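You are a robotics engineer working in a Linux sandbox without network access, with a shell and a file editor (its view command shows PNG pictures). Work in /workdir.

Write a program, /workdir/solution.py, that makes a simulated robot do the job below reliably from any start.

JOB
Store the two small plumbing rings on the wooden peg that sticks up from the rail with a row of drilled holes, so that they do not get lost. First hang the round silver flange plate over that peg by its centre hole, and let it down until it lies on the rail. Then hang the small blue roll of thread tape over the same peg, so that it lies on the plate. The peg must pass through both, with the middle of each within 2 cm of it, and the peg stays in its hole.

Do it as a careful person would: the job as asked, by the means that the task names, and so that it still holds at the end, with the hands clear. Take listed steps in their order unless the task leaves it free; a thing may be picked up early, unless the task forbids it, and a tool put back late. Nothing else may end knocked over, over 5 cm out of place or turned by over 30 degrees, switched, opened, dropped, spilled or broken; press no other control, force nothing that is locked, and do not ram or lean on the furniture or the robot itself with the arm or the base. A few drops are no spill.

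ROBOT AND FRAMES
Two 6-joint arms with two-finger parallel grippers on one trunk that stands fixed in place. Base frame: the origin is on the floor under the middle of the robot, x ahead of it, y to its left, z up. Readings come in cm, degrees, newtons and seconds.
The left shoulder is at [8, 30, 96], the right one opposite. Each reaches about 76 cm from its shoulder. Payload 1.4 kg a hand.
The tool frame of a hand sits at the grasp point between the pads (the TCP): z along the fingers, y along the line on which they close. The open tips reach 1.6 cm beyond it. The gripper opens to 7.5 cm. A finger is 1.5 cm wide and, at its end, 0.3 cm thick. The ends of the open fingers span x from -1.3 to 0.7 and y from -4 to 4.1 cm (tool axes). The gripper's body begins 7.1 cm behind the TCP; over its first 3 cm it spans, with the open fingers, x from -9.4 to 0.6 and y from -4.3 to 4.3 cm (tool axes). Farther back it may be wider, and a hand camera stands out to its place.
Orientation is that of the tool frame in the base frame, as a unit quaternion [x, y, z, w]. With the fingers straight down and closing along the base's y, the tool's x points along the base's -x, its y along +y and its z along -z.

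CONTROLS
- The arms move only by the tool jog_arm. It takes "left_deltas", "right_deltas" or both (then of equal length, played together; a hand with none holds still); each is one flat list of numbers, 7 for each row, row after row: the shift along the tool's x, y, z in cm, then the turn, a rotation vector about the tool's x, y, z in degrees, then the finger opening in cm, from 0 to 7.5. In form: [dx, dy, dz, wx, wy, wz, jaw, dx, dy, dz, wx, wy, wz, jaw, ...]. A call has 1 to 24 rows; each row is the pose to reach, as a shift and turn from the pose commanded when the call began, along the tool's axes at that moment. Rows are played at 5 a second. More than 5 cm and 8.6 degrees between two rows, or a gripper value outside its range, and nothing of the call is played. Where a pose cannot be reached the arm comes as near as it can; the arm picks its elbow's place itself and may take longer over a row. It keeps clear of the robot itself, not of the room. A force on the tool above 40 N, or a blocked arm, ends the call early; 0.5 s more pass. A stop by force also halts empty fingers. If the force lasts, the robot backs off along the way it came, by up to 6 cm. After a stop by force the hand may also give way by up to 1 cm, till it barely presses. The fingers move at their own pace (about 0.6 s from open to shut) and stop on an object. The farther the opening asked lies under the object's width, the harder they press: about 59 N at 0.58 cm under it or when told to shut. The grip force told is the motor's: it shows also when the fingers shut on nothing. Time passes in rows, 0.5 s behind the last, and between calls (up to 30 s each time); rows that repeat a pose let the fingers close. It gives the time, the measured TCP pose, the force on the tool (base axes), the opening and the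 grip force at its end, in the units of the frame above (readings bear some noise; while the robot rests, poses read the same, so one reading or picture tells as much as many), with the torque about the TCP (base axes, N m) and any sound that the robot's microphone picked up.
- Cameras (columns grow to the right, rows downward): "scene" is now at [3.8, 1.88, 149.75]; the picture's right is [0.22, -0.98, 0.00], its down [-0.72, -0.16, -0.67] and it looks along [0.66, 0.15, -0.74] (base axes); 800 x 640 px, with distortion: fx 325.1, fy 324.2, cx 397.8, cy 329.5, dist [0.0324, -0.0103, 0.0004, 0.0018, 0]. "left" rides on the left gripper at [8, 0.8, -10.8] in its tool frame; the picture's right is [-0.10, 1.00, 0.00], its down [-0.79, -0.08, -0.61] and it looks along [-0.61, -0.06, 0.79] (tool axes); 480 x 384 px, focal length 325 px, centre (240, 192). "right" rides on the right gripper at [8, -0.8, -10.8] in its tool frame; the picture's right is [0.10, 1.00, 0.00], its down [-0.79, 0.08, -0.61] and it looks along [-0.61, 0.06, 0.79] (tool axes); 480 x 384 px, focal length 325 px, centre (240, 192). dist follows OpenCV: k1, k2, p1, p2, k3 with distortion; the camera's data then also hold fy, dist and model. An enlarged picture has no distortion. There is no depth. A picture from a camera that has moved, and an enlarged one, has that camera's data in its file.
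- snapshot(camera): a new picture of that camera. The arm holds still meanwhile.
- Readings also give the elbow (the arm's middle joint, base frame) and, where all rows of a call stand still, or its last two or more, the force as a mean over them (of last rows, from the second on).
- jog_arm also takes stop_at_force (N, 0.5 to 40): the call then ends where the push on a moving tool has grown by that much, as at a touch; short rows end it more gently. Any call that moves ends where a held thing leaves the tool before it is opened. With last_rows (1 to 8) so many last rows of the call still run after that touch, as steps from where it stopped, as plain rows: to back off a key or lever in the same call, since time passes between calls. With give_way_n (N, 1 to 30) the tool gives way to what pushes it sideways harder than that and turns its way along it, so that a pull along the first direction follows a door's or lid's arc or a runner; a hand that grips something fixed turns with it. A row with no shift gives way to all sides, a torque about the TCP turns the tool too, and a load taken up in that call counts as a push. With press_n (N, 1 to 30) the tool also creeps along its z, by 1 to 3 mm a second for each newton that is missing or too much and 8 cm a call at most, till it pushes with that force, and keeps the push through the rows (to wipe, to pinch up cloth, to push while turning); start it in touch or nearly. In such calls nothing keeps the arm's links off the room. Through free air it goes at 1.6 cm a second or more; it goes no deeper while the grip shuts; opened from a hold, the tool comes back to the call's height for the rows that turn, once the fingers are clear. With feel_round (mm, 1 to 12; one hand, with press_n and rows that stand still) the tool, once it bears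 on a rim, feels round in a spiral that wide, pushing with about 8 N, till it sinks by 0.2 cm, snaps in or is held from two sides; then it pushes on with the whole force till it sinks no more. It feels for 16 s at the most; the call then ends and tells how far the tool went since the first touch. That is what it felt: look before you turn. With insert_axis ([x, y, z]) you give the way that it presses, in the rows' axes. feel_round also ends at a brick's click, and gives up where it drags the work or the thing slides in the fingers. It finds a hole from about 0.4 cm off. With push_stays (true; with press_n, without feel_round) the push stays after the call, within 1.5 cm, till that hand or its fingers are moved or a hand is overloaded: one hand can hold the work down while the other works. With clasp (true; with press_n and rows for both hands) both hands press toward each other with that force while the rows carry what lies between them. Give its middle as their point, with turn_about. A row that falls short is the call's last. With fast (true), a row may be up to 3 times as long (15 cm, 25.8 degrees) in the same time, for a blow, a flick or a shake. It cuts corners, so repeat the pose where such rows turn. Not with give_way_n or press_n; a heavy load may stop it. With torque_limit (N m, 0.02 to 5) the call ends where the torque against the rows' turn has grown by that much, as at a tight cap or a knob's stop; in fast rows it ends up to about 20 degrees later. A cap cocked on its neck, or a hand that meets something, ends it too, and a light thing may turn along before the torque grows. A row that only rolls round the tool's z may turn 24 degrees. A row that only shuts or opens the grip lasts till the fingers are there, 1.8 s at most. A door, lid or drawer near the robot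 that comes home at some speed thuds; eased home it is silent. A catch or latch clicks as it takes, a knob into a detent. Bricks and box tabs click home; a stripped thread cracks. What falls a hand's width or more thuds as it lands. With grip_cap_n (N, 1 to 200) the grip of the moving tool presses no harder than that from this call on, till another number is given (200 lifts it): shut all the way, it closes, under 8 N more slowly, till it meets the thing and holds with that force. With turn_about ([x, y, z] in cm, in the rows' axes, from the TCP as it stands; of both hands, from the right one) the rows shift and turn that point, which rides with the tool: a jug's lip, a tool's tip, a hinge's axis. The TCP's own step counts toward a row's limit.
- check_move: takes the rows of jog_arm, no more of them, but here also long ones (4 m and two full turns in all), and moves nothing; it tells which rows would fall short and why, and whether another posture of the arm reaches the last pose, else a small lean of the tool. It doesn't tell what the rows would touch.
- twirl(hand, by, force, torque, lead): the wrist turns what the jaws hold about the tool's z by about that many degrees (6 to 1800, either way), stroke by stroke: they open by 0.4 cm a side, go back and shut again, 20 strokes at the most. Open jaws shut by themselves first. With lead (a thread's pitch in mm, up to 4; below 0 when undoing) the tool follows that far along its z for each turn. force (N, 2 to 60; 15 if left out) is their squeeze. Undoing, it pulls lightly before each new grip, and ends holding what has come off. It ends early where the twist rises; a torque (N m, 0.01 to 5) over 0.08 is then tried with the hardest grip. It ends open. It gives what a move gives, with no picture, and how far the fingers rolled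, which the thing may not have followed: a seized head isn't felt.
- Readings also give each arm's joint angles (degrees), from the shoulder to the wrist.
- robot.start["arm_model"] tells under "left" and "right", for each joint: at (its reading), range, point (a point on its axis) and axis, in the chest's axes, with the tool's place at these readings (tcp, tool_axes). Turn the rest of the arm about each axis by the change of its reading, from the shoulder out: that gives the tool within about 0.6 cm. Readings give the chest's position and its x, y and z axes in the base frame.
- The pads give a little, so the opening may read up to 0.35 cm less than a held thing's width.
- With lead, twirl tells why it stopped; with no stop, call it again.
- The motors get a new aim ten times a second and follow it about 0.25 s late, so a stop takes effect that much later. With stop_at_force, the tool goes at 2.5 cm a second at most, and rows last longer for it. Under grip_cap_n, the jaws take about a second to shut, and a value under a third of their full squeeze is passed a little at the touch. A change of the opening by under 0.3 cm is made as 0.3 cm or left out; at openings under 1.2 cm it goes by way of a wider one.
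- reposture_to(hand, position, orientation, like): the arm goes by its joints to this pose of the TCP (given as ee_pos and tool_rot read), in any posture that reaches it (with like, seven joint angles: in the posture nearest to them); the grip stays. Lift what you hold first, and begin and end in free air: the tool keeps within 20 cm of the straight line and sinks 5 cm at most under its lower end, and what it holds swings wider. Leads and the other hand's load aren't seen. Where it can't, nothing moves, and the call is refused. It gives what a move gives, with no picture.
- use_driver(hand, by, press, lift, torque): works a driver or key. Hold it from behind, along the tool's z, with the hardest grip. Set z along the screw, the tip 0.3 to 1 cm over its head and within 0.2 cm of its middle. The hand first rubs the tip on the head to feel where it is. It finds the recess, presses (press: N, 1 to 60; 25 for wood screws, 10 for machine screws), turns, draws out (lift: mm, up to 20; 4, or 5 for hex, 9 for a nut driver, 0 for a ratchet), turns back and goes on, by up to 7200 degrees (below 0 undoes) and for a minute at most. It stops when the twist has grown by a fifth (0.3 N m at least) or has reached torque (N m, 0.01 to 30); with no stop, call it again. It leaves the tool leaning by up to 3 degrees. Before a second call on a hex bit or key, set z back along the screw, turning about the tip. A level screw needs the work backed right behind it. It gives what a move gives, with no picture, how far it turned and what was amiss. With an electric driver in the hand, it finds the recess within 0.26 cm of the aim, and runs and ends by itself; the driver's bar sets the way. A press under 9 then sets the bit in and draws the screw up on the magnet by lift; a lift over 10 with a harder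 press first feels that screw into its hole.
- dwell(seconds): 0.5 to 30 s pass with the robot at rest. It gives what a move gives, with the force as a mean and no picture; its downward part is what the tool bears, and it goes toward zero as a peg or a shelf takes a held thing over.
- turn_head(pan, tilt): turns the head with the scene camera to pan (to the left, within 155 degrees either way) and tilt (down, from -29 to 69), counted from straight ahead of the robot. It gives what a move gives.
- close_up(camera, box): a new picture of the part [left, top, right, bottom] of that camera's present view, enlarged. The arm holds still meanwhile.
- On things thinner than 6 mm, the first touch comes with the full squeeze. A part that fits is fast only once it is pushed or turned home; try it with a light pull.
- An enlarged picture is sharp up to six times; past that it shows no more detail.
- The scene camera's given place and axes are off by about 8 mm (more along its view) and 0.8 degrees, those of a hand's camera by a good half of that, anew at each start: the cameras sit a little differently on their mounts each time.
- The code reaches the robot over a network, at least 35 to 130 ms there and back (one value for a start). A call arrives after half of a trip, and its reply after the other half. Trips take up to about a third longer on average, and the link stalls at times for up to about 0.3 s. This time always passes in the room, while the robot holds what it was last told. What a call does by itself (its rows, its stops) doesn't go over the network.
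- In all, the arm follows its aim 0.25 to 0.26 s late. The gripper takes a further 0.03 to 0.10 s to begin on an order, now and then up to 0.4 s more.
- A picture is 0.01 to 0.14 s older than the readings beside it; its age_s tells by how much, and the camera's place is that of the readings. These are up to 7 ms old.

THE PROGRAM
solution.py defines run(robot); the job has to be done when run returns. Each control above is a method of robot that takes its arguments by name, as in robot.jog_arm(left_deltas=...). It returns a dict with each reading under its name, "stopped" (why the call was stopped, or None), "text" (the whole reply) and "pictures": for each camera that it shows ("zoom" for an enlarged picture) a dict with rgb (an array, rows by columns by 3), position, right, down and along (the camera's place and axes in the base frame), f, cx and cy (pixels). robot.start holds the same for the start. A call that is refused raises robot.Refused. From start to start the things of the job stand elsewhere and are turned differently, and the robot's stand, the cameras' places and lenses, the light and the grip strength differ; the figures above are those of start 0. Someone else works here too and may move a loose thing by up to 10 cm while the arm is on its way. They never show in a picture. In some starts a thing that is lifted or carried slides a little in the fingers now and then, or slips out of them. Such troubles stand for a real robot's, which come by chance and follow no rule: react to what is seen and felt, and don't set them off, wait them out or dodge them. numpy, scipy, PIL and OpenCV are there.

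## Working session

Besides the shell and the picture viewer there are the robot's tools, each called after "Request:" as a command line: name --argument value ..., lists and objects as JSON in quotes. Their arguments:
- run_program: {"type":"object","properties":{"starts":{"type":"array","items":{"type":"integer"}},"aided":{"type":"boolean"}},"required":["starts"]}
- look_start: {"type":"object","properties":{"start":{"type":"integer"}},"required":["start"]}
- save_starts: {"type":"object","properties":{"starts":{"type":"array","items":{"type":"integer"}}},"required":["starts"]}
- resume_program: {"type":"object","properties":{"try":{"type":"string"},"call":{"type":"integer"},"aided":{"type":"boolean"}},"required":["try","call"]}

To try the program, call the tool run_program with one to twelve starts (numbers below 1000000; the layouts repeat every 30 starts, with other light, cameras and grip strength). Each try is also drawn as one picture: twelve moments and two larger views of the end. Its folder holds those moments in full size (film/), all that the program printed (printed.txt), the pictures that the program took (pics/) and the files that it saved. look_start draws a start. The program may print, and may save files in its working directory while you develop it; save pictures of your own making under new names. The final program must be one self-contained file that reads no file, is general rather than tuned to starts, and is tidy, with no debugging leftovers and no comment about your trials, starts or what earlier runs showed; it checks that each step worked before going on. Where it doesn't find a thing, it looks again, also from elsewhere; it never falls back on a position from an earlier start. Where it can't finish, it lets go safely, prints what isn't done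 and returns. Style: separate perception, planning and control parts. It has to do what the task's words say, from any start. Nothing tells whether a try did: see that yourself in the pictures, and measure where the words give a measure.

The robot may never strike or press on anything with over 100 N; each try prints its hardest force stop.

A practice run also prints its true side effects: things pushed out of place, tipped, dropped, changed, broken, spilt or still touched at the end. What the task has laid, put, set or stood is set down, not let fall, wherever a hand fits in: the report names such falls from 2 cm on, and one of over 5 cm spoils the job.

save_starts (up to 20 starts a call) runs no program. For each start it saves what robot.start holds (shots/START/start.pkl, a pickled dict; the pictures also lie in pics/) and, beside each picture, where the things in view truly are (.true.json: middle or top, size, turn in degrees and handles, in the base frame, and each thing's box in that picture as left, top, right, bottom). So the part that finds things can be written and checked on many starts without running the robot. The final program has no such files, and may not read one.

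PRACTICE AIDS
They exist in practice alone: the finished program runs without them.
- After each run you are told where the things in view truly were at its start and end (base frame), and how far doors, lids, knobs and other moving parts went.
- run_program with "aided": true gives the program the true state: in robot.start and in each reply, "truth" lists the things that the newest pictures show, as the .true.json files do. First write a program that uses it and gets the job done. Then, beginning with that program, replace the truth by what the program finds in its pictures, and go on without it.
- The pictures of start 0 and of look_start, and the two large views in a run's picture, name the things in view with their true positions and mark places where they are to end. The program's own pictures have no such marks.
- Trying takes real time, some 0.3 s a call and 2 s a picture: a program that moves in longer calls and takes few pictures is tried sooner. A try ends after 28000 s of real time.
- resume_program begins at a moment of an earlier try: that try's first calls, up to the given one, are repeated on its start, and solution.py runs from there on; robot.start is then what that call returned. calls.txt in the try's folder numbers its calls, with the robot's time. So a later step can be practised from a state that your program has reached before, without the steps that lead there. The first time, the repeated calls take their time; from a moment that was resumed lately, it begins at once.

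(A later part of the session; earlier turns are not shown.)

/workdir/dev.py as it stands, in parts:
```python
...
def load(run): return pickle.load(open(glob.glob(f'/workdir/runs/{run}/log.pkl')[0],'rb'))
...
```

Request:
run_program --starts '[110,111,112,113,114,115,116,117,118,119]'

```text
start 110: the program ran to its end; ended at 654 s after 403 calls; force stops 1, the hardest at 51 N; side effects: none; picture: runs/056_start110/film.png
truly, at the start (base frame, cm): pipe flange middle [55.0, 0.0, 90.5], turned 0.0 degrees; fitter's bench top top [93.0, 0.0, 90.0], turned 90.0 degrees; thread tape middle [55.8, 13.3, 90.7], turned -175.0 degrees; shelf pin middle [55.0, -25.0, 90.8], turned 178.0 degrees; sanding disc middle [55.5, 27.0, 90.1], turned 0.0 degrees; cabinet knob middle [57.3, -37.0, 91.7], turned 65.0 degrees; hardware tray middle [61.0, -30.0, 91.5], turned 90.0 degrees; shelf pin middle [59.3, -17.4, 90.8], turned -163.0 degrees; wood glue bottle middle [58.0, 42.0, 98.4], turned 60.0 degrees; cup hinge middle [62.4, -30.4, 91.1], turned -171.0 degrees; cup hinge middle [62.5, -22.3, 91.1], turned -177.0 degrees; shelf pin middle [63.3, -17.5, 90.8], turned -171.0 degrees; joining peg middle [65.0, 18.5, 93.7], turned 0.0 degrees; dowelled rail middle [65.0, 16.0, 91.7], turned 90.0 degrees; shelf pin middle [66.7, -17.4, 90.8], turned -165.0 degrees; digital level button middle [72.5, 54.8, 95.0], slid to -0.0 (shut 0.0, open 0.4)
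truly, at the end (base frame, cm): pipe flange middle [65.4, 18.2, 93.8], turned -118.0 degrees; fitter's bench top top [93.0, 0.0, 90.0], turned 90.0 degrees; thread tape middle [64.8, 17.9, 95.0], turned 152.0 degrees; shelf pin middle [55.0, -25.0, 90.8], turned 178.0 degrees; sanding disc middle [55.5, 27.0, 90.1], turned 0.0 degrees; cabinet knob middle [57.3, -37.0, 91.7], turned 65.0 degrees; hardware tray middle [61.0, -30.0, 91.5], turned 90.0 degrees; shelf pin middle [59.3, -17.4, 90.8], turned -163.0 degrees; cup hinge middle [62.4, -30.4, 91.1], turned -171.0 degrees; cup hinge middle [62.5, -22.3, 91.1], turned -177.0 degrees; joining peg middle [65.2, 18.3, 93.7], turned 5.0 degrees; shelf pin middle [63.3, -17.5, 90.8], turned -171.0 degrees; dowelled rail middle [65.1, 15.9, 91.7], turned 90.0 degrees; shelf pin middle [66.7, -17.4, 90.8], turned -165.0 degrees; sanding disc middle [58.0, 56.0, 90.1], turned 0.0 degrees; filled rail middle [82.0, 30.0, 90.9], turned 86.0 degrees
truly, parts that move: digital level button slides from 0 (shut) to 4 (open) mm: -0 at the start, -0 to -0 on the way, -0 at the end; hinge stile screw slides from 0 (shut) to 14 (open) mm: 0 at the start, 0 to 0 on the way, 0 at the end
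Setback: the flange plate is not between the fingers.
Setback: the bench's edge is not where it was.
Setback: the flange plate is not between the fingers.
Setback: the flange plate is not between the fingers.
Setback: the flange plate is not where it was.
Setback: the bench's edge is not where it was.
Done: the flange plate lies on the peg.
Done: the roll of tape lies on the peg.

start 111: the program ran to its end; ended at 183 s after 134 calls; force stops 0; side effects: none; picture: runs/056_start111/film.png
truly, at the start (base frame, cm): pipe flange middle [55.0, 0.0, 90.5], turned 0.0 degrees; fitter's bench top top [93.0, 0.0, 90.0], turned 90.0 degrees; thread tape middle [53.6, 17.1, 90.7], turned 89.0 degrees; sanding disc middle [55.5, 27.0, 90.1], turned 0.0 degrees; shelf pin middle [55.0, -25.0, 90.8], turned 178.0 degrees; cabinet knob middle [57.3, -37.0, 91.7], turned 65.0 degrees; hardware tray middle [61.0, -30.0, 91.5], turned 90.0 degrees; wood glue bottle middle [58.0, 42.0, 98.4], turned 60.0 degrees; shelf pin middle [59.3, -17.4, 90.8], turned -163.0 degrees; cabinet knob middle [61.8, -37.4, 91.7], turned 93.0 degrees; cup hinge middle [62.4, -30.4, 91.1], turned -171.0 degrees; cup hinge middle [62.5, -22.3, 91.1], turned -177.0 degrees; shelf pin middle [63.3, -17.5, 90.8], turned -171.0 degrees; cabinet knob middle [65.8, -37.3, 91.7], turned 95.0 degrees; joining peg middle [65.0, 18.5, 93.7], turned 0.0 degrees; dowelled rail middle [65.0, 16.0, 91.7], turned 90.0 degrees
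truly, at the end (base frame, cm): pipe flange middle [65.3, 18.4, 93.8], turned -8.0 degrees; fitter's bench top top [93.0, 0.0, 90.0], turned 90.0 degrees; thread tape middle [65.2, 18.8, 95.0], turned 94.0 degrees; shelf pin middle [55.0, -25.0, 90.8], turned 178.0 degrees; sanding disc middle [55.5, 27.0, 90.1], turned 0.0 degrees; cabinet knob middle [57.3, -37.0, 91.7], turned 65.0 degrees; hardware tray middle [61.0, -30.0, 91.5], turned 90.0 degrees; shelf pin middle [59.3, -17.4, 90.8], turned -163.0 degrees; cabinet knob middle [61.8, -37.4, 91.7], turned 93.0 degrees; cup hinge middle [62.4, -30.4, 91.1], turned -171.0 degrees; cup hinge middle [62.5, -22.3, 91.1], turned -177.0 degrees; joining peg middle [65.0, 18.5, 93.7], turned 0.0 degrees; shelf pin middle [63.3, -17.5, 90.8], turned -171.0 degrees; cabinet knob middle [65.8, -37.3, 91.7], turned 95.0 degrees; dowelled rail middle [65.0, 16.0, 91.7], turned 90.0 degrees; shelf pin middle [66.7, -17.4, 90.8], turned -165.0 degrees
truly, parts that move: hinge stile screw slides from 0 (shut) to 14 (open) mm: 0 at the start, 0 to 0 on the way, 0 at the end
Setback: the roll of tape is not where it was.
Done: the flange plate lies on the peg.
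Done: the roll of tape lies on the peg.

start 112: the program ran to its end; ended at 193 s after 134 calls; force stops 0; side effects: none; picture: runs/056_start112/film.png
truly, at the start (base frame, cm): pipe flange middle [55.0, 0.0, 90.5], turned 0.0 degrees; fitter's bench top top [93.0, 0.0, 90.0], turned 90.0 degrees; thread tape middle [50.5, 15.7, 90.7], turned 162.0 degrees; shelf pin middle [55.0, -25.0, 90.8], turned 178.0 degrees; sanding disc middle [55.5, 27.0, 90.1], turned 0.0 degrees; hardware tray middle [61.0, -30.0, 91.5], turned 90.0 degrees; wood glue bottle middle [58.0, 42.0, 98.4], turned 60.0 degrees; shelf pin middle [59.3, -17.4, 90.8], turned -163.0 degrees; cup hinge middle [62.4, -30.4, 91.1], turned -171.0 degrees; cup hinge middle [62.5, -22.3, 91.1], turned -177.0 degrees; shelf pin middle [63.3, -17.5, 90.8], turned -171.0 degrees; joining peg middle [65.0, 18.5, 93.7], turned 0.0 degrees; dowelled rail middle [65.0, 16.0, 91.7], turned 90.0 degrees; shelf pin middle [66.7, -17.4, 90.8], turned -165.0 degrees; sanding disc middle [58.0, 56.0, 90.1], turned 0.0 degrees; drawer pull middle [68.0, -58.0, 90.5], turned 80.0 degrees
truly, at the end (base frame, cm): pipe flange middle [65.3, 18.4, 93.8], turned -13.0 degrees; fitter's bench top top [93.0, 0.0, 90.0], turned 90.0 degrees; thread tape middle [65.1, 18.7, 95.0], turned 169.0 degrees; shelf pin middle [55.0, -25.0, 90.8], turned 178.0 degrees; sanding disc middle [55.5, 27.0, 90.1], turned 0.0 degrees; wood glue bottle middle [58.0, 42.0, 98.4], turned 60.0 degrees; hardware tray middle [61.0, -30.0, 91.5], turned 90.0 degrees; shelf pin middle [59.3, -17.4, 90.8], turned -163.0 degrees; cup hinge middle [62.4, -30.4, 91.1], turned -171.0 degrees; cup hinge middle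 [62.5, -22.3, 91.1], turned -177.0 degrees; joining peg middle [65.0, 18.5, 93.7], turned 0.0 degrees; shelf pin middle [63.3, -17.5, 90.8], turned -171.0 degrees; dowelled rail middle [65.0, 16.0, 91.7], turned 90.0 degrees; shelf pin middle [66.7, -17.4, 90.8], turned -165.0 degrees; sanding disc middle [58.0, 56.0, 90.1], turned 0.0 degrees; filled rail middle [82.0, 30.0, 90.9], turned 86.0 degrees
truly, parts that move: digital level button slides from 0 (shut) to 4 (open) mm: -0 at the start, -0 to -0 on the way, -0 at the end; hinge stile screw slides from 0 (shut) to 14 (open) mm: 0 at the start, 0 to 0 on the way, 0 at the end; drill chuck turns from 0 (shut) to 360 (open) degrees: 0 at the start, 0 to 0 on the way, 0 at the end
Setback: the flange plate is not where it was.
Done: the flange plate lies on the peg.
Done: the roll of tape lies on the peg.

start 113: the program ran to its end; ended at 138 s after 101 calls; force stops 0; side effects: none; picture: runs/056_start113/film.png
truly, at the start (base frame, cm): pipe flange middle [55.0, 0.0, 90.5], turned 0.0 degrees; fitter's bench top top [93.0, 0.0, 90.0], turned 90.0 degrees; thread tape middle [50.6, 12.3, 90.7], turned -147.0 degrees; sanding disc middle [55.5, 27.0, 90.1], turned 0.0 degrees; hardware tray middle [61.0, -30.0, 91.5], turned 90.0 degrees; wood glue bottle middle [58.0, 42.0, 98.4], turned 60.0 degrees; shelf pin middle [59.3, -17.4, 90.8], turned -163.0 degrees; cup hinge middle [62.4, -30.4, 91.1], turned -171.0 degrees; cup hinge middle [62.5, -22.3, 91.1], turned -177.0 degrees; shelf pin middle [63.3, -17.5, 90.8], turned -171.0 degrees; joining peg middle [65.0, 18.5, 93.7], turned 0.0 degrees; dowelled rail middle [65.0, 16.0, 91.7], turned 90.0 degrees; shelf pin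 middle [66.7, -17.4, 90.8], turned -165.0 degrees; sanding disc middle [58.0, 56.0, 90.1], turned 0.0 degrees; digital level button middle [72.5, 54.8, 95.0], slid to -0.0 (shut 0.0, open 0.4); filled rail middle [82.0, 30.0, 90.9], turned 86.0 degrees
truly, at the end (base frame, cm): pipe flange middle [65.2, 18.6, 93.8], turned -9.0 degrees; fitter's bench top top [93.0, 0.0, 90.0], turned 90.0 degrees; thread tape middle [65.3, 18.7, 95.0], turned -136.0 degrees; sanding disc middle [55.5, 27.0, 90.1], turned 0.0 degrees; hardware tray middle [61.0, -30.0, 91.5], turned 90.0 degrees; shelf pin middle [59.3, -17.4, 90.8], turned -163.0 degrees; cup hinge middle [62.4, -30.4, 91.1], turned -171.0 degrees; cup hinge middle [62.5, -22.3, 91.1], turned -177.0 degrees; joining peg middle [65.0, 18.5, 93.7], turned 0.0 degrees; shelf pin middle [63.3, -17.5, 90.8], turned -171.0 degrees; dowelled rail middle [65.0, 15.9, 91.7], turned 90.0 degrees; shelf pin middle [66.7, -17.4, 90.8], turned -165.0 degrees; sanding disc middle [58.0, 56.0, 90.1], turned 0.0 degrees; filled rail middle [82.0, 30.0, 90.9], turned 86.0 degrees; drawer pull middle [68.0, -58.0, 90.5], turned 80.0 degrees; digital level middle [72.0, 62.0, 92.2], turned 92.0 degrees
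truly, parts that move: digital level button slides from 0 (shut) to 4 (open) mm: -0 at the start, -0 to -0 on the way, -0 at the end; hinge stile screw slides from 0 (shut) to 14 (open) mm: 0 at the start, 0 to 0 on the way, 0 at the end; drill chuck turns from 0 (shut) to 360 (open) degrees: 0 at the start, 0 to 0 on the way, 0 at the end
Done: the flange plate lies on the peg.
Done: the roll of tape lies on the peg.

start 114: the program ran to its end; ended at 179 s after 127 calls; force stops 0; side effects: none; picture: runs/056_start114/film.png
truly, at the start (base frame, cm): pipe flange middle [55.0, -5.0, 90.5], turned 0.0 degrees; fitter's bench top top [93.0, -5.0, 90.0], turned 90.0 degrees; thread tape middle [51.3, 8.0, 90.7], turned 19.0 degrees; shelf pin middle [55.0, -30.0, 90.8], turned 178.0 degrees; sanding disc middle [55.5, 22.0, 90.1], turned 0.0 degrees; shelf pin middle [59.3, -22.4, 90.8], turned -163.0 degrees; wood glue bottle middle [58.0, 37.0, 98.4], turned 60.0 degrees; hardware tray middle [61.0, -35.0, 91.5], turned 90.0 degrees; cup hinge middle [62.5, -27.3, 91.1], turned -177.0 degrees; cup hinge middle [62.4, -35.4, 91.1], turned -171.0 degrees; cabinet knob middle [56.7, -46.8, 91.7], turned 70.0 degrees; shelf pin middle [63.3, -22.5, 90.8], turned -171.0 degrees; sanding disc middle [58.0, 51.0, 90.1], turned 0.0 degrees; shelf pin middle [66.7, -22.4, 90.8], turned -165.0 degrees; joining peg middle [65.0, 13.5, 93.7], turned 0.0 degrees; dowelled rail middle [65.0, 11.0, 91.7], turned 90.0 degrees
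truly, at the end (base frame, cm): pipe flange middle [64.7, 13.5, 93.8], turned -10.0 degrees; fitter's bench top top [93.0, -5.0, 90.0], turned 90.0 degrees; thread tape middle [65.3, 13.4, 95.0], turned 29.0 degrees; shelf pin middle [55.0, -30.0, 90.8], turned 178.0 degrees; wood glue bottle middle [58.0, 37.0, 98.4], turned 60.0 degrees; sanding disc middle [55.5, 22.0, 90.1], turned 0.0 degrees; shelf pin middle [59.3, -22.4, 90.8], turned -163.0 degrees; hardware tray middle [61.0, -35.0, 91.5], turned 90.0 degrees; cup hinge middle [62.5, -27.3, 91.1], turned -177.0 degrees; cup hinge middle [62.4, -35.4, 91.1], turned -171.0 degrees; cabinet knob middle [56.7, -46.8, 91.7], turned 70.0 degrees; shelf pin middle [63.3, -22.5, 90.8], turned -171.0 degrees; shelf pin middle [66.7, -22.4, 90.8], turned -165.0 degrees; sanding disc middle [58.0, 51.0, 90.1], turned 0.0 degrees; joining peg middle [65.0, 13.5, 93.7], turned 0.0 degrees; dowelled rail middle [65.0, 11.0, 91.7], turned 90.0 degrees
truly, parts that move: hinge stile screw slides from 0 (shut) to 14 (open) mm: 0 at the start, 0 to 0 on the way, 0 at the end
Done: the flange plate lies on the peg.
Done: the roll of tape lies on the peg.

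start 115: the program ran to its end; ended at 320 s after 194 calls; force stops 0; side effects: none; picture: runs/056_start115/film.png
truly, at the start (base frame, cm): pipe flange middle [55.0, -5.0, 90.5], turned 0.0 degrees; fitter's bench top top [93.0, -5.0, 90.0], turned 90.0 degrees; thread tape middle [57.4, 4.0, 90.7], turned -172.0 degrees; shelf pin middle [55.0, -30.0, 90.8], turned 178.0 degrees; sanding disc middle [55.5, 22.0, 90.1], turned 0.0 degrees; shelf pin middle [59.3, -22.4, 90.8], turned -163.0 degrees; wood glue bottle middle [58.0, 37.0, 98.4], turned 60.0 degrees; hardware tray middle [61.0, -35.0, 91.5], turned 90.0 degrees; cup hinge middle [62.5, -27.3, 91.1], turned -177.0 degrees; cabinet knob middle [56.7, -46.8, 91.7], turned 70.0 degrees; cup hinge middle [62.4, -35.4, 91.1], turned -171.0 degrees; shelf pin middle [63.3, -22.5, 90.8], turned -171.0 degrees; shelf pin middle [66.7, -22.4, 90.8], turned -165.0 degrees; sanding disc middle [58.0, 51.0, 90.1], turned 0.0 degrees; joining peg middle [65.0, 13.5, 93.7], turned 0.0 degrees; dowelled rail middle [65.0, 11.0, 91.7], turned 90.0 degrees
truly, at the end (base frame, cm): pipe flange middle [65.2, 13.3, 93.8], turned -14.0 degrees; fitter's bench top top [93.0, -5.0, 90.0], turned 90.0 degrees; thread tape middle [64.9, 13.7, 95.0], turned -157.0 degrees; shelf pin middle [55.0, -30.0, 90.8], turned 178.0 degrees; wood glue bottle middle [58.0, 37.0, 98.4], turned 60.0 degrees; sanding disc middle [55.5, 22.0, 90.1], turned 0.0 degrees; shelf pin middle [59.3, -22.4, 90.8], turned -163.0 degrees; cabinet knob middle [57.3, -42.0, 91.7], turned 65.0 degrees; hardware tray middle [61.0, -35.0, 91.5], turned 90.0 degrees; cup hinge middle [62.5, -27.3, 91.1], turned -177.0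 degrees; cup hinge middle [62.4, -35.4, 91.1], turned -171.0 degrees; cabinet knob middle [56.7, -46.8, 91.7], turned 70.0 degrees; shelf pin middle [63.3, -22.5, 90.8], turned -171.0 degrees; cabinet knob middle [61.8, -42.4, 91.7], turned 93.0 degrees; shelf pin middle [66.7, -22.4, 90.8], turned -165.0 degrees; cabinet knob middle [61.4, -47.1, 91.7], turned 84.0 degrees
truly, parts that move: hinge stile screw slides from 0 (shut) to 14 (open) mm: 0 at the start, 0 to 0 on the way, 0 at the end
Setback: the fingers do not get to the flange plate.
Setback: the flange plate is not between the fingers.
Done: the flange plate lies on the peg.
Done: the roll of tape lies on the peg.

start 116: the program ran to its end; ended at 139 s after 99 calls; force stops 0; side effects: none; picture: runs/056_start116/film.png
truly, at the start (base frame, cm): pipe flange middle [55.0, -5.0, 90.5], turned 0.0 degrees; fitter's bench top top [93.0, -5.0, 90.0], turned 90.0 degrees; thread tape middle [54.9, 7.9, 90.7], turned -168.0 degrees; shelf pin middle [55.0, -30.0, 90.8], turned 178.0 degrees; sanding disc middle [55.5, 22.0, 90.1], turned 0.0 degrees; shelf pin middle [59.3, -22.4, 90.8], turned -163.0 degrees; wood glue bottle middle [58.0, 37.0, 98.4], turned 60.0 degrees; hardware tray middle [61.0, -35.0, 91.5], turned 90.0 degrees; cup hinge middle [62.5, -27.3, 91.1], turned -177.0 degrees; cabinet knob middle [56.7, -46.8, 91.7], turned 70.0 degrees; cup hinge middle [62.4, -35.4, 91.1], turned -171.0 degrees; shelf pin middle [63.3, -22.5, 90.8], turned -171.0 degrees; shelf pin middle [66.7, -22.4, 90.8], turned -165.0 degrees; sanding disc middle [58.0, 51.0, 90.1], turned 0.0 degrees; joining peg middle [65.0, 13.5, 93.7], turned 0.0 degrees; dowelled rail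 middle [65.0, 11.0, 91.7], turned 90.0 degrees
truly, at the end (base frame, cm): pipe flange middle [64.6, 13.4, 93.8], turned -17.0 degrees; fitter's bench top top [93.0, -5.0, 90.0], turned 90.0 degrees; thread tape middle [65.1, 13.7, 95.0], turned -159.0 degrees; shelf pin middle [55.0, -30.0, 90.8], turned 178.0 degrees; wood glue bottle middle [58.0, 37.0, 98.4], turned 60.0 degrees; sanding disc middle [55.5, 22.0, 90.1], turned 0.0 degrees; shelf pin middle [59.3, -22.4, 90.8], turned -163.0 degrees; hardware tray middle [61.0, -35.0, 91.5], turned 90.0 degrees; cup hinge middle [62.5, -27.3, 91.1], turned -177.0 degrees; cup hinge middle [62.4, -35.4, 91.1], turned -171.0 degrees; cabinet knob middle [56.7, -46.8, 91.7], turned 70.0 degrees; shelf pin middle [63.3, -22.5, 90.8], turned -171.0 degrees; shelf pin middle [66.7, -22.4, 90.8], turned -165.0 degrees; sanding disc middle [58.0, 51.0, 90.1], turned 0.0 degrees; joining peg middle [64.9, 13.5, 93.7], turned 0.0 degrees; dowelled rail middle [65.0, 11.0, 91.7], turned 90.0 degrees
truly, parts that move: hinge stile screw slides from 0 (shut) to 14 (open) mm: 0 at the start, 0 to 0 on the way, 0 at the end
Done: the flange plate lies on the peg.
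Done: the roll of tape lies on the peg.

start 117: the program ran to its end; ended at 176 s after 120 calls; force stops 0; side effects: none; picture: runs/056_start117/film.png
truly, at the start (base frame, cm): pipe flange middle [60.0, 0.0, 90.5], turned 0.0 degrees; fitter's bench top top [98.0, 0.0, 90.0], turned 90.0 degrees; thread tape middle [58.8, 15.0, 90.7], turned 34.0 degrees; sanding disc middle [60.5, 27.0, 90.1], turned 0.0 degrees; shelf pin middle [60.0, -25.0, 90.8], turned 178.0 degrees; cabinet knob middle [62.3, -37.0, 91.7], turned 65.0 degrees; hardware tray middle [66.0, -30.0, 91.5], turned 90.0 degrees; wood glue bottle middle [63.0, 42.0, 98.4], turned 60.0 degrees; shelf pin middle [64.3, -17.4, 90.8], turned -163.0 degrees; cabinet knob middle [66.8, -37.4, 91.7], turned 93.0 degrees; cup hinge middle [67.4, -30.4, 91.1], turned -171.0 degrees; cup hinge middle [67.5, -22.3, 91.1], turned -177.0 degrees; shelf pin middle [68.3, -17.5, 90.8], turned -171.0 degrees; cabinet knob middle [70.8, -37.3, 91.7], turned 95.0 degrees; joining peg middle [70.0, 18.5, 93.7], turned 0.0 degrees; dowelled rail middle [70.0, 16.0, 91.7], turned 90.0 degrees
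truly, at the end (base frame, cm): pipe flange middle [70.3, 18.6, 93.8], turned -3.0 degrees; fitter's bench top top [98.0, 0.0, 90.0], turned 90.0 degrees; thread tape middle [69.9, 18.7, 95.0], turned 35.0 degrees; sanding disc middle [60.5, 27.0, 90.1], turned 0.0 degrees; shelf pin middle [60.0, -25.0, 90.8], turned 178.0 degrees; wood glue bottle middle [63.0, 42.0, 98.4], turned 60.0 degrees; cabinet knob middle [62.3, -37.0, 91.7], turned 65.0 degrees; hardware tray middle [66.0, -30.0, 91.5], turned 90.0 degrees; shelf pin middle [64.3, -17.4, 90.8], turned -163.0 degrees; cabinet knob middle [66.8, -37.4, 91.7], turned 93.0 degrees; cup hinge middle [67.4, -30.4, 91.1], turned -171.0 degrees; cup hinge middle [67.5, -22.3, 91.1], turned -177.0 degrees; joining peg middle [70.0, 18.5, 93.7], turned 0.0 degrees; shelf pin middle [68.3, -17.5, 90.8], turned -171.0 degrees; dowelled rail middle [70.0, 16.0, 91.7], turned 90.0 degrees; cabinet knob middle [70.8, -37.3, 91.7], turned 95.0 degrees
truly, parts that move: hinge stile screw slides from 0 (shut) to 14 (open) mm: 0 at the start, 0 to 0 on the way, 0 at the end
Done: the flange plate lies on the peg.
Done: the roll of tape lies on the peg.

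start 118: the program ran to its end; ended at 143 s after 101 calls; force stops 0; side effects: none; picture: runs/056_start118/film.png
truly, at the start (base frame, cm): pipe flange middle [55.0, 0.0, 90.5], turned 0.0 degrees; fitter's bench top top [93.0, 0.0, 90.0], turned 90.0 degrees; thread tape middle [50.7, 17.0, 90.7], turned 82.0 degrees; shelf pin middle [55.0, -25.0, 90.8], turned 178.0 degrees; sanding disc middle [55.5, 27.0, 90.1], turned 0.0 degrees; cabinet knob middle [57.3, -37.0, 91.7], turned 65.0 degrees; hardware tray middle [61.0, -30.0, 91.5], turned 90.0 degrees; wood glue bottle middle [58.0, 42.0, 98.4], turned 60.0 degrees; shelf pin middle [59.3, -17.4, 90.8], turned -163.0 degrees; cup hinge middle [62.4, -30.4, 91.1], turned -171.0 degrees; cabinet knob middle [61.8, -37.4, 91.7], turned 93.0 degrees; cup hinge middle [62.5, -22.3, 91.1], turned -177.0 degrees; shelf pin middle [63.3, -17.5, 90.8], turned -171.0 degrees; cabinet knob middle [65.8, -37.3, 91.7], turned 95.0 degrees; joining peg middle [65.0, 18.5, 93.7], turned 0.0 degrees; dowelled rail middle [65.0, 16.0, 91.7], turned 90.0 degrees
truly, at the end (base frame, cm): pipe flange middle [65.1, 18.4, 93.8], turned 4.0 degrees; fitter's bench top top [93.0, 0.0, 90.0], turned 90.0 degrees; thread tape middle [64.9, 18.6, 95.0], turned 88.0 degrees; shelf pin middle [55.0, -25.0, 90.8], turned 178.0 degrees; sanding disc middle [55.5, 27.0, 90.1], turned 0.0 degrees; cabinet knob middle [57.3, -37.0, 91.7], turned 65.0 degrees; hardware tray middle [61.0, -30.0, 91.5], turned 90.0 degrees; shelf pin middle [59.3, -17.4, 90.8], turned -163.0 degrees; cup hinge middle [62.4, -30.4, 91.1], turned -171.0 degrees; cabinet knob middle [61.8, -37.4, 91.7], turned 93.0 degrees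; cup hinge middle [62.5, -22.3, 91.1], turned -177.0 degrees; joining peg middle [65.0, 18.5, 93.7], turned 0.0 degrees; shelf pin middle [63.3, -17.5, 90.8], turned -171.0 degrees; cabinet knob middle [65.8, -37.3, 91.7], turned 95.0 degrees; dowelled rail middle [65.0, 16.0, 91.7], turned 90.0 degrees; shelf pin middle [66.7, -17.4, 90.8], turned -165.0 degrees
truly, parts that move: hinge stile screw slides from 0 (shut) to 14 (open) mm: 0 at the start, 0 to 0 on the way, 0 at the end
Done: the flange plate lies on the peg.
Done: the roll of tape lies on the peg.

start 119: the program ran to its end; ended at 139 s after 101 calls; force stops 0; side effects: none; picture: runs/056_start119/film.png
truly, at the start (base frame, cm): pipe flange middle [55.0, -5.0, 90.5], turned 0.0 degrees; fitter's bench top top [93.0, -5.0, 90.0], turned 90.0 degrees; thread tape middle [55.8, 8.5, 90.7], turned 7.0 degrees; shelf pin middle [55.0, -30.0, 90.8], turned 178.0 degrees; sanding disc middle [55.5, 22.0, 90.1], turned 0.0 degrees; wood glue bottle middle [58.0, 37.0, 98.4], turned 60.0 degrees; shelf pin middle [59.3, -22.4, 90.8], turned -163.0 degrees; hardware tray middle [61.0, -35.0, 91.5], turned 90.0 degrees; cup hinge middle [62.5, -27.3, 91.1], turned -177.0 degrees; cup hinge middle [62.4, -35.4, 91.1], turned -171.0 degrees; shelf pin middle [63.3, -22.5, 90.8], turned -171.0 degrees; sanding disc middle [58.0, 51.0, 90.1], turned 0.0 degrees; shelf pin middle [66.7, -22.4, 90.8], turned -165.0 degrees; joining peg middle [65.0, 13.5, 93.7], turned 0.0 degrees; dowelled rail middle [65.0, 11.0, 91.7], turned 90.0 degrees; digital level button middle [72.5, 49.8, 95.0], slid to -0.0 (shut 0.0, open 0.4)
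truly, at the end (base frame, cm): pipe flange middle [64.9, 13.6, 93.8], turned -7.0 degrees; fitter's bench top top [93.0, -5.0, 90.0], turned 90.0 degrees; thread tape middle [65.2, 13.6, 95.0], turned 15.0 degrees; shelf pin middle [55.0, -30.0, 90.8], turned 178.0 degrees; wood glue bottle middle [58.0, 37.0, 98.4], turned 60.0 degrees; sanding disc middle [55.5, 22.0, 90.1], turned 0.0 degrees; shelf pin middle [59.3, -22.4, 90.8], turned -163.0 degrees; hardware tray middle [61.0, -35.0, 91.5], turned 90.0 degrees; cup hinge middle [62.5, -27.3, 91.1], turned -177.0 degrees; cup hinge middle [62.4, -35.4, 91.1], turned -171.0 degrees; shelf pin middle [63.3, -22.5, 90.8], turned -171.0 degrees; sanding disc middle [58.0, 51.0, 90.1], turned 0.0 degrees; shelf pin middle [66.7, -22.4, 90.8], turned -165.0 degrees; joining peg middle [65.0, 13.5, 93.7], turned 0.0 degrees; dowelled rail middle [65.0, 11.0, 91.7], turned 90.0 degrees; digital level middle [72.0, 57.0, 92.2], turned 92.0 degrees
truly, parts that move: digital level button slides from 0 (shut) to 4 (open) mm: -0 at the start, -0 to -0 on the way, -0 at the end; hinge stile screw slides from 0 (shut) to 14 (open) mm: 0 at the start, 0 to 0 on the way, 0 at the end; drill chuck turns from 0 (shut) to 360 (open) degrees: 0 at the start, 0 to 0 on the way, 0 at the end
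Done: the flange plate lies on the peg.
Done: the roll of tape lies on the peg.
```

```bash
cd /workdir; cmp solution.py cand_v2a.py && echo same; ls runs/056_start110 runs/056_start110/film | head -40; ls runs/056_start110/pics | wc -l; grep -v "snapshot\|jog_arm$" runs/056_start110/calls.txt | head -50; cat runs/056_start110/printed.txt; cat mont.py
```

```text
same
runs/056_start110:
calls.txt
film
film.png
pics
printed.txt
solution.py

runs/056_start110/film:
00_0s.png
01_26s.png
02_60s.png
03_89s.png
04_114s.png
05_163s.png
06_205s.png
07_287s.png
08_342s.png
09_432s.png
10_599s.png
11_654s.png
380
3 2.5 s close_up
4 4.3 s close_up
5 5.1 s close_up
6 6.1 s close_up
56 74.3 s close_up
57 76.1 s close_up
58 76.9 s close_up
59 78.5 s close_up
90 133.3 s close_up
91 135.2 s close_up
92 136.4 s close_up
93 137.7 s close_up
147 208.3 s close_up
148 211.0 s close_up
149 212.1 s close_up
150 213.1 s close_up
204 291.4 s close_up
205 294.8 s close_up
206 295.8 s close_up
207 306.5 s turn_head
209 306.6 s close_up
210 309.4 s close_up
211 310.5 s close_up
212 322.1 s turn_head
214 322.3 s close_up
215 325.5 s close_up
216 326.4 s close_up
247 416.1 s close_up
248 418.4 s close_up
249 419.5 s close_up
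250 421.2 s close_up
272 460.2 s close_up
273 462.4 s close_up
274 463.4 s close_up
275 464.6 s close_up
308 519.5 s close_up
309 521.7 s close_up
310 522.9 s close_up
311 524.2 s close_up
Setback: the flange plate is not between the fingers.
Setback: the bench's edge is not where it was.
Setback: the flange plate is not between the fingers.
Setback: the flange plate is not between the fingers.
Setback: the flange plate is not where it was.
Setback: the bench's edge is not where it was.
Done: the flange plate lies on the peg.
Done: the roll of tape lies on the peg.
import sys
from PIL import Image, ImageDraw
d=sys.argv[1]; names=sys.argv[2:]
ims=[]
for n in names:
    im=Image.open(f"{d}/pics/{n}.png").convert("RGB").resize((480,384))
    ImageDraw.Draw(im).text((5,5),n,fill=(255,0,0)); ims.append(im)
c=3; r=(len(ims)+c-1)//c
M=Image.new("RGB",(480*c,384*r))
for i,im in enumerate(ims): M.paste(im,(480*(i%c),384*(i//c)))
M.save("/tmp/m.png")
```

View /workdir/runs/056_start110/film.png

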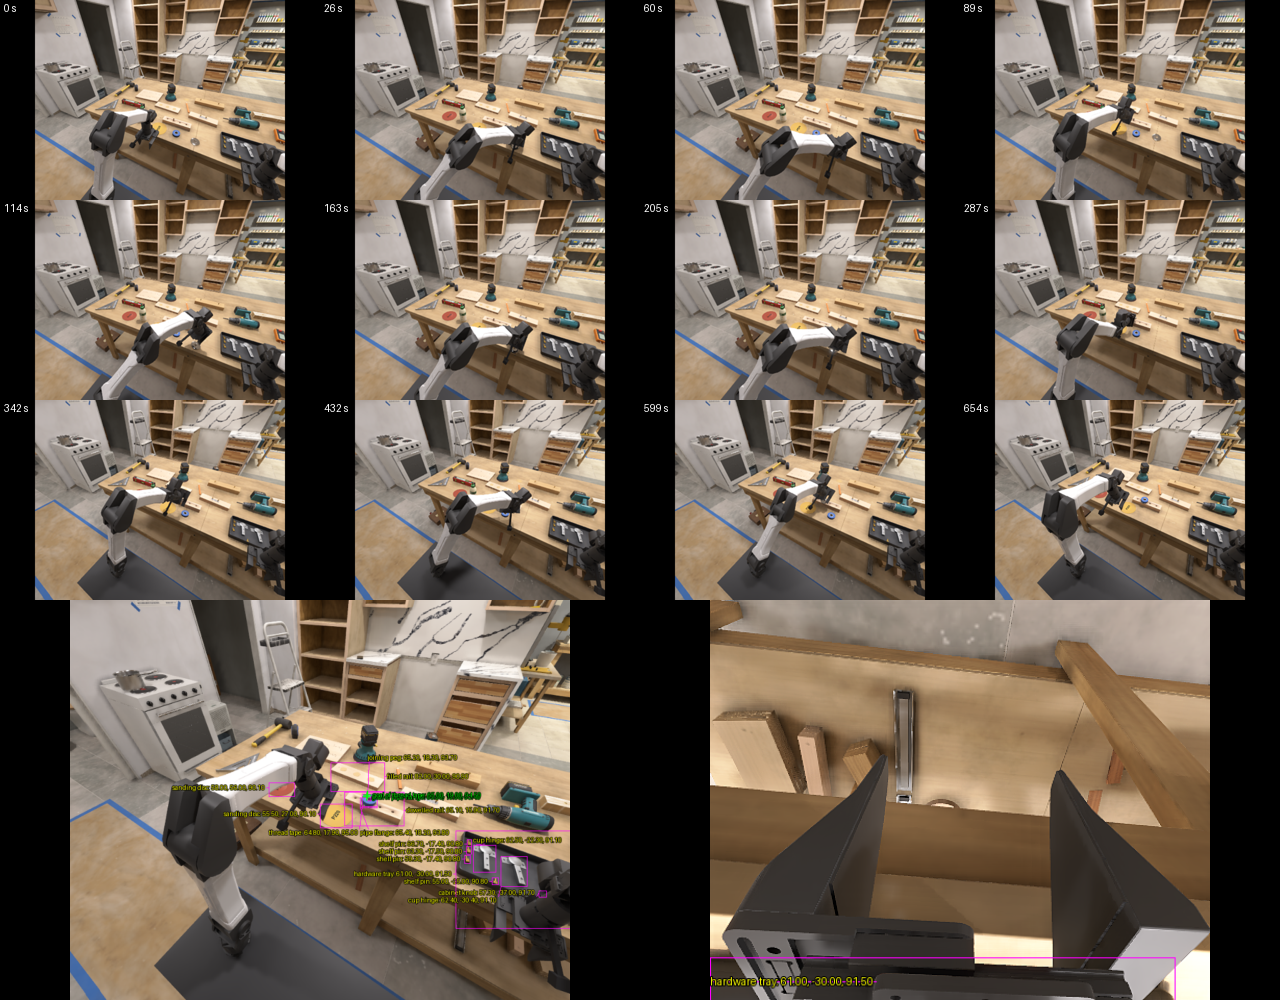

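```bash
cd /workdir && ls runs/056_start110/pics | grep png | tr '\n' ' '; echo; sed -n '44,56p;84,90p;138,147p;196,204p;217,247p;265,272p;300,308p' runs/056_start110/calls.txt | tr '\n' ';'
```

```text
000_left.png 000_right.png 000_scene.png 002_left.png 003_zoom.png 004_zoom.png 005_zoom.png 007_zoom.png 009_left.png 013_left.png 016_left.png 018_left.png 021_left.png 023_left.png 025_left.png 028_left.png 030_left.png 032_left.png 034_left.png 037_left.png 039_left.png 041_left.png 043_left.png 050_left.png 053_left.png 055_left.png 057_left.png 060_left.png 067_zoom.png 069_zoom.png 070_zoom.png 071_zoom.png 074_left.png 078_left.png 081_left.png 083_left.png 085_left.png 088_left.png 090_left.png 093_left.png 098_left.png 100_left.png 103_left.png 105_left.png 110_zoom.png 111_zoom.png 113_zoom.png 114_zoom.png 116_left.png 120_left.png 122_left.png 125_left.png 127_left.png 129_left.png 131_left.png 134_left.png 136_left.png 138_left.png 140_left.png 142_left.png 144_left.png 146_left.png 152_left.png 155_left.png 157_left.png 159_left.png 161_left.png 163_left.png 166_left.png 168_left.png 175_zoom.png 176_zoom.png 177_zoom.png 178_zoom.png 181_left.png 184_left.png 187_left.png 189_left.png 191_left.png 193_left.png 195_left.png 197_left.png 199_left.png 202_left.png 204_left.png 206_left.png 208_left.png 214_left.png 216_left.png 218_left.png 220_left.png 222_left.png 227_left.png 229_left.png 231_left.png 233_left.png 238_zoom.png 239_zoom.png 240_zoom.png 243_scene.png 244_zoom.png 245_zoom.png 246_zoom.png 248_scene.png 249_zoom.png 250_zoom.png 251_zoom.png 254_left.png 256_left.png 259_left.png 261_left.png 265_left.png 267_left.png 269_left.png 271_left.png 273_left.png 275_left.png 277_left.png 279_left.png 282_left.png 286_zoom.png 287_zoom.png 288_zoom.png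 289_zoom.png 291_left.png 295_left.png 297_left.png 299_left.png 301_left.png 305_left.png 313_zoom.png 314_zoom.png 315_zoom.png 316_zoom.png 318_left.png 321_left.png 323_left.png 326_left.png 328_left.png 330_left.png 332_left.png 334_left.png 336_left.png 340_left.png 342_left.png 345_left.png 347_left.png 351_zoom.png 352_zoom.png 353_zoom.png 354_zoom.png 356_left.png 359_left.png 362_left.png 364_left.png 366_left.png 368_left.png 370_left.png 372_left.png 374_left.png 376_left.png 378_left.png 380_left.png 382_left.png 384_left.png 386_left.png 392_left.png 394_left.png 396_left.png 398_left.png 402_left.png 404_left.png 406_left.png 408_left.png 410_left.png 412_left.png 417_left.png 420_left.png 422_left.png 424_left.png 426_left.png 430_left.png 432_left.png 435_left.png 437_left.png 439_left.png 441_left.png 443_left.png 445_left.png 449_left.png 
44 53.7 s snapshot;45 56.5 s jog_arm;46 56.5 s snapshot;47 58.1 s jog_arm;48 58.1 s snapshot;49 60.3 s jog_arm;50 60.3 s snapshot;51 61.8 s jog_arm;52 63.4 s jog_arm;53 69.3 s jog_arm;54 70.6 s jog_arm;55 74.2 s jog_arm;56 74.3 s close_up;84 121.6 s snapshot;85 124.0 s jog_arm;86 124.0 s snapshot;87 128.0 s jog_arm;88 129.4 s jog_arm;89 133.2 s jog_arm;90 133.3 s close_up;138 193.6 s jog_arm;139 193.7 s snapshot;140 196.7 s jog_arm;141 196.7 s snapshot;142 198.3 s jog_arm;143 199.7 s jog_arm;144 203.2 s jog_arm;145 204.6 s jog_arm;146 208.2 s jog_arm;147 208.3 s close_up;196 278.8 s snapshot;197 282.7 s jog_arm;198 282.8 s snapshot;199 285.1 s jog_arm;200 285.1 s snapshot;201 286.6 s jog_arm;202 288.0 s jog_arm;203 291.4 s jog_arm;204 291.4 s close_up;217 341.6 s jog_arm;218 341.6 s snapshot;219 349.4 s jog_arm;220 349.4 s snapshot;221 360.4 s jog_arm;222 360.4 s snapshot;223 369.7 s jog_arm;224 369.7 s snapshot;225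 385.1 s jog_arm;226 389.3 s jog_arm;227 389.4 s snapshot;228 392.9 s jog_arm;229 393.0 s snapshot;230 395.0 s jog_arm;231 395.0 s snapshot;232 396.8 s jog_arm;233 396.9 s snapshot;234 398.2 s jog_arm;235 398.3 s snapshot;236 400.0 s jog_arm;237 400.1 s snapshot;238 401.6 s jog_arm;239 401.7 s snapshot;240 403.8 s jog_arm;241 403.8 s snapshot;242 407.7 s jog_arm;243 407.7 s snapshot;244 411.5 s jog_arm;245 413.0 s jog_arm;246 416.1 s jog_arm;247 416.1 s close_up;265 444.1 s snapshot;266 448.1 s jog_arm;267 451.1 s jog_arm;268 452.6 s jog_arm;269 454.0 s jog_arm;270 457.0 s jog_arm;271 460.2 s jog_arm;272 460.2 s close_up;300 507.1 s snapshot;301 508.9 s jog_arm;302 508.9 s snapshot;303 511.1 s jog_arm;304 511.1 s snapshot;305 515.0 s jog_arm;306 516.4 s jog_arm;307 519.4 s jog_arm;308 519.5 s close_up;
```

```bash
cd /workdir && python mont.py runs/056_start110 060_left 074_left 100_left 103_left 105_left 168_left 231_left 233_left 238_zoom && cp /tmp/m.png /tmp/m1.png && python mont.py runs/056_start110 256_left 265_left 273_left 282_left 287_zoom 301_left 305_left 342_left 347_left && cp /tmp/m.png /tmp/m2.png
```

```text
(no output)
```

View /tmp/m1.png

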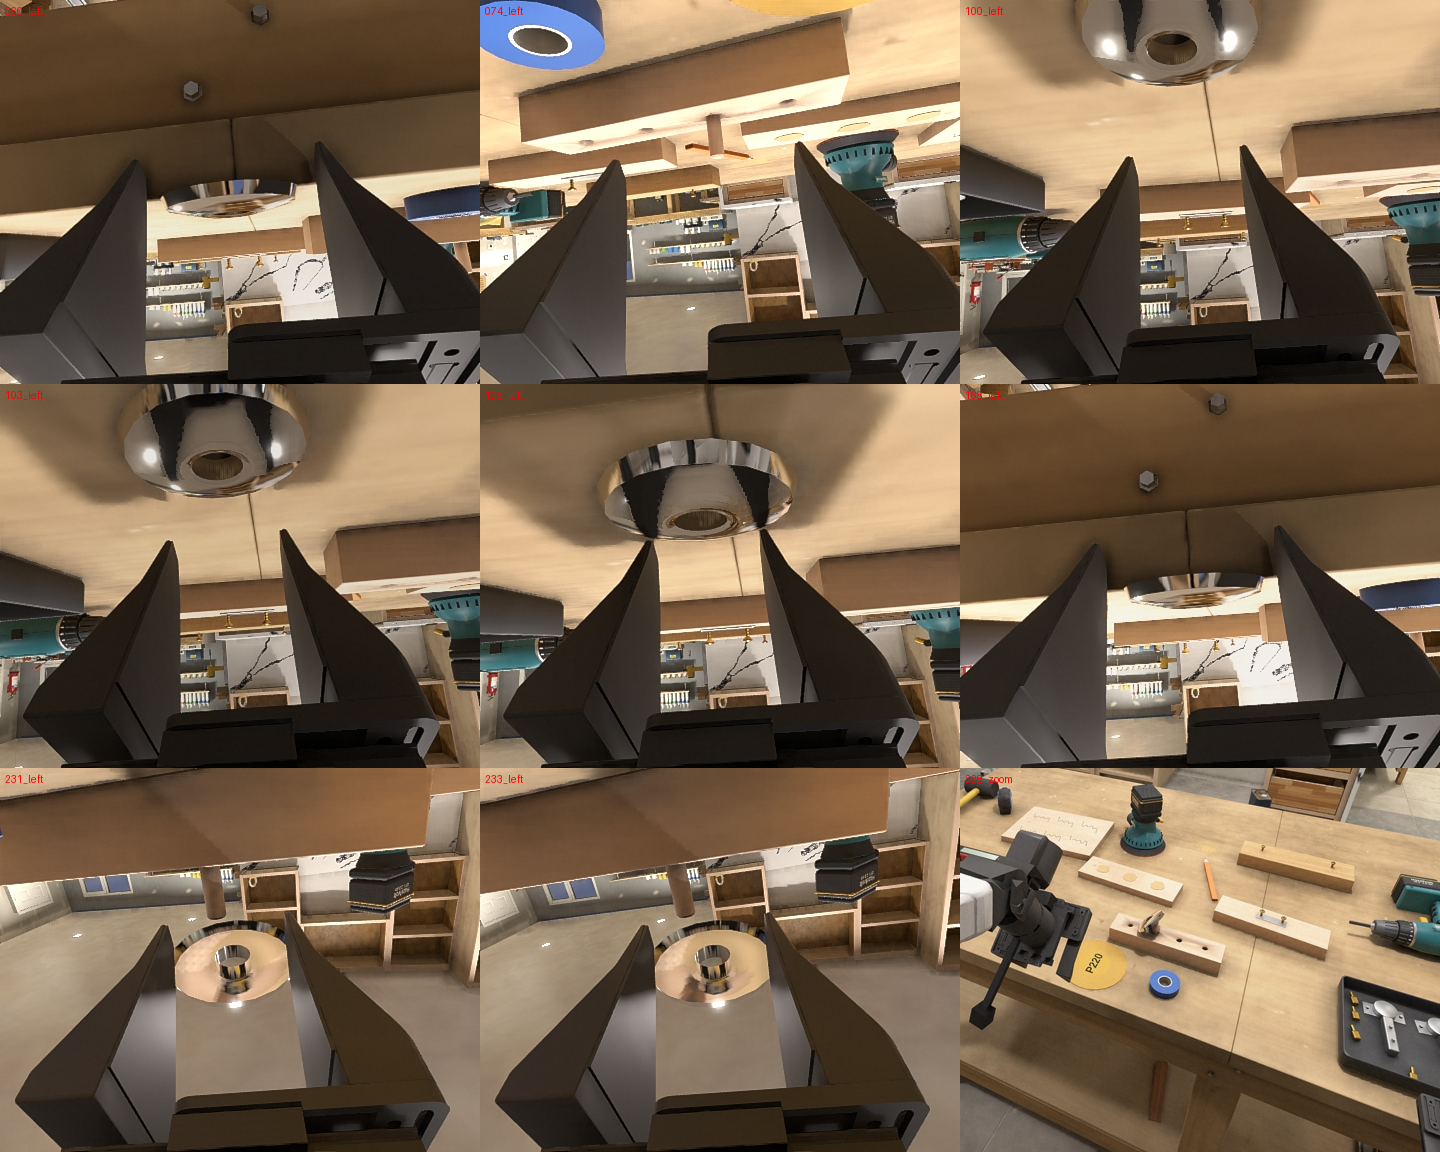

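View /tmp/m2.png

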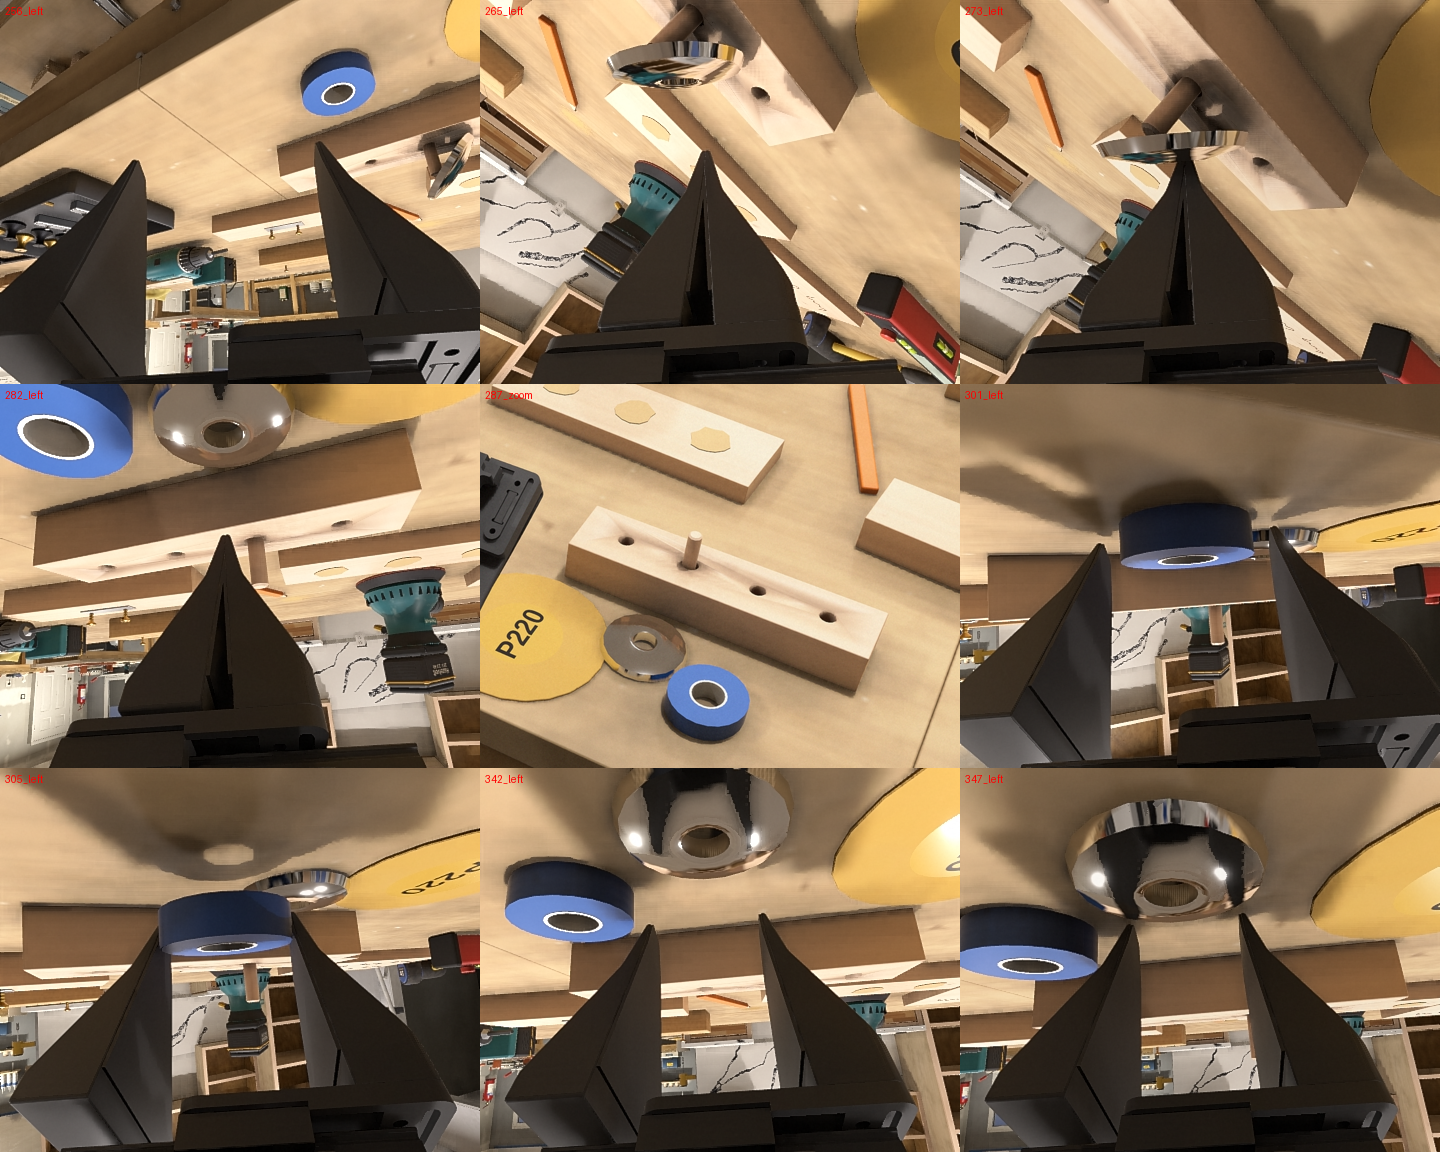

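```bash
cd /workdir && python - <<'E'
import json,numpy as np
np.set_printoptions(precision=2,suppress=True)
for n in (222,227,229,231,233,412,417,420,422,424,426):
    j=json.load(open(f'runs/056_start110/pics/{n:03d}_left.json'))
    if n==222: print(j.keys())
    a=np.array(j['along']); print(n,np.array(j['position']),'tool tilt ~%.0f'%(np.degrees(np.arccos(-a[2]))-37.5))
E
python mont.py runs/056_start110 222_left 227_left 229_left 417_left 422_left 426_left
cat > /workdir/solution.py <<'E'
def run(robot):
    print(robot.start["text"][:1500])
E
```

```text
dict_keys(['position', 'right', 'down', 'along', 'f', 'cx', 'cy', 'age_s'])
222 [33.96  1.72 91.85] tool tilt ~39
227 [36.17  1.57 95.26] tool tilt ~39
229 [44.36 24.1  90.9 ] tool tilt ~71
231 [50.07 22.68 90.55] tool tilt ~72
233 [50.17 22.54 90.58] tool tilt ~73
412 [51.46 22.27 97.18] tool tilt ~40
417 [ 45.    23.39 100.16] tool tilt ~45
420 [42.12 14.99 98.25] tool tilt ~49
422 [43.95 14.58 95.86] tool tilt ~43
424 [44.08 15.06 95.04] tool tilt ~43
426 [44.11 14.95 93.49] tool tilt ~43
```

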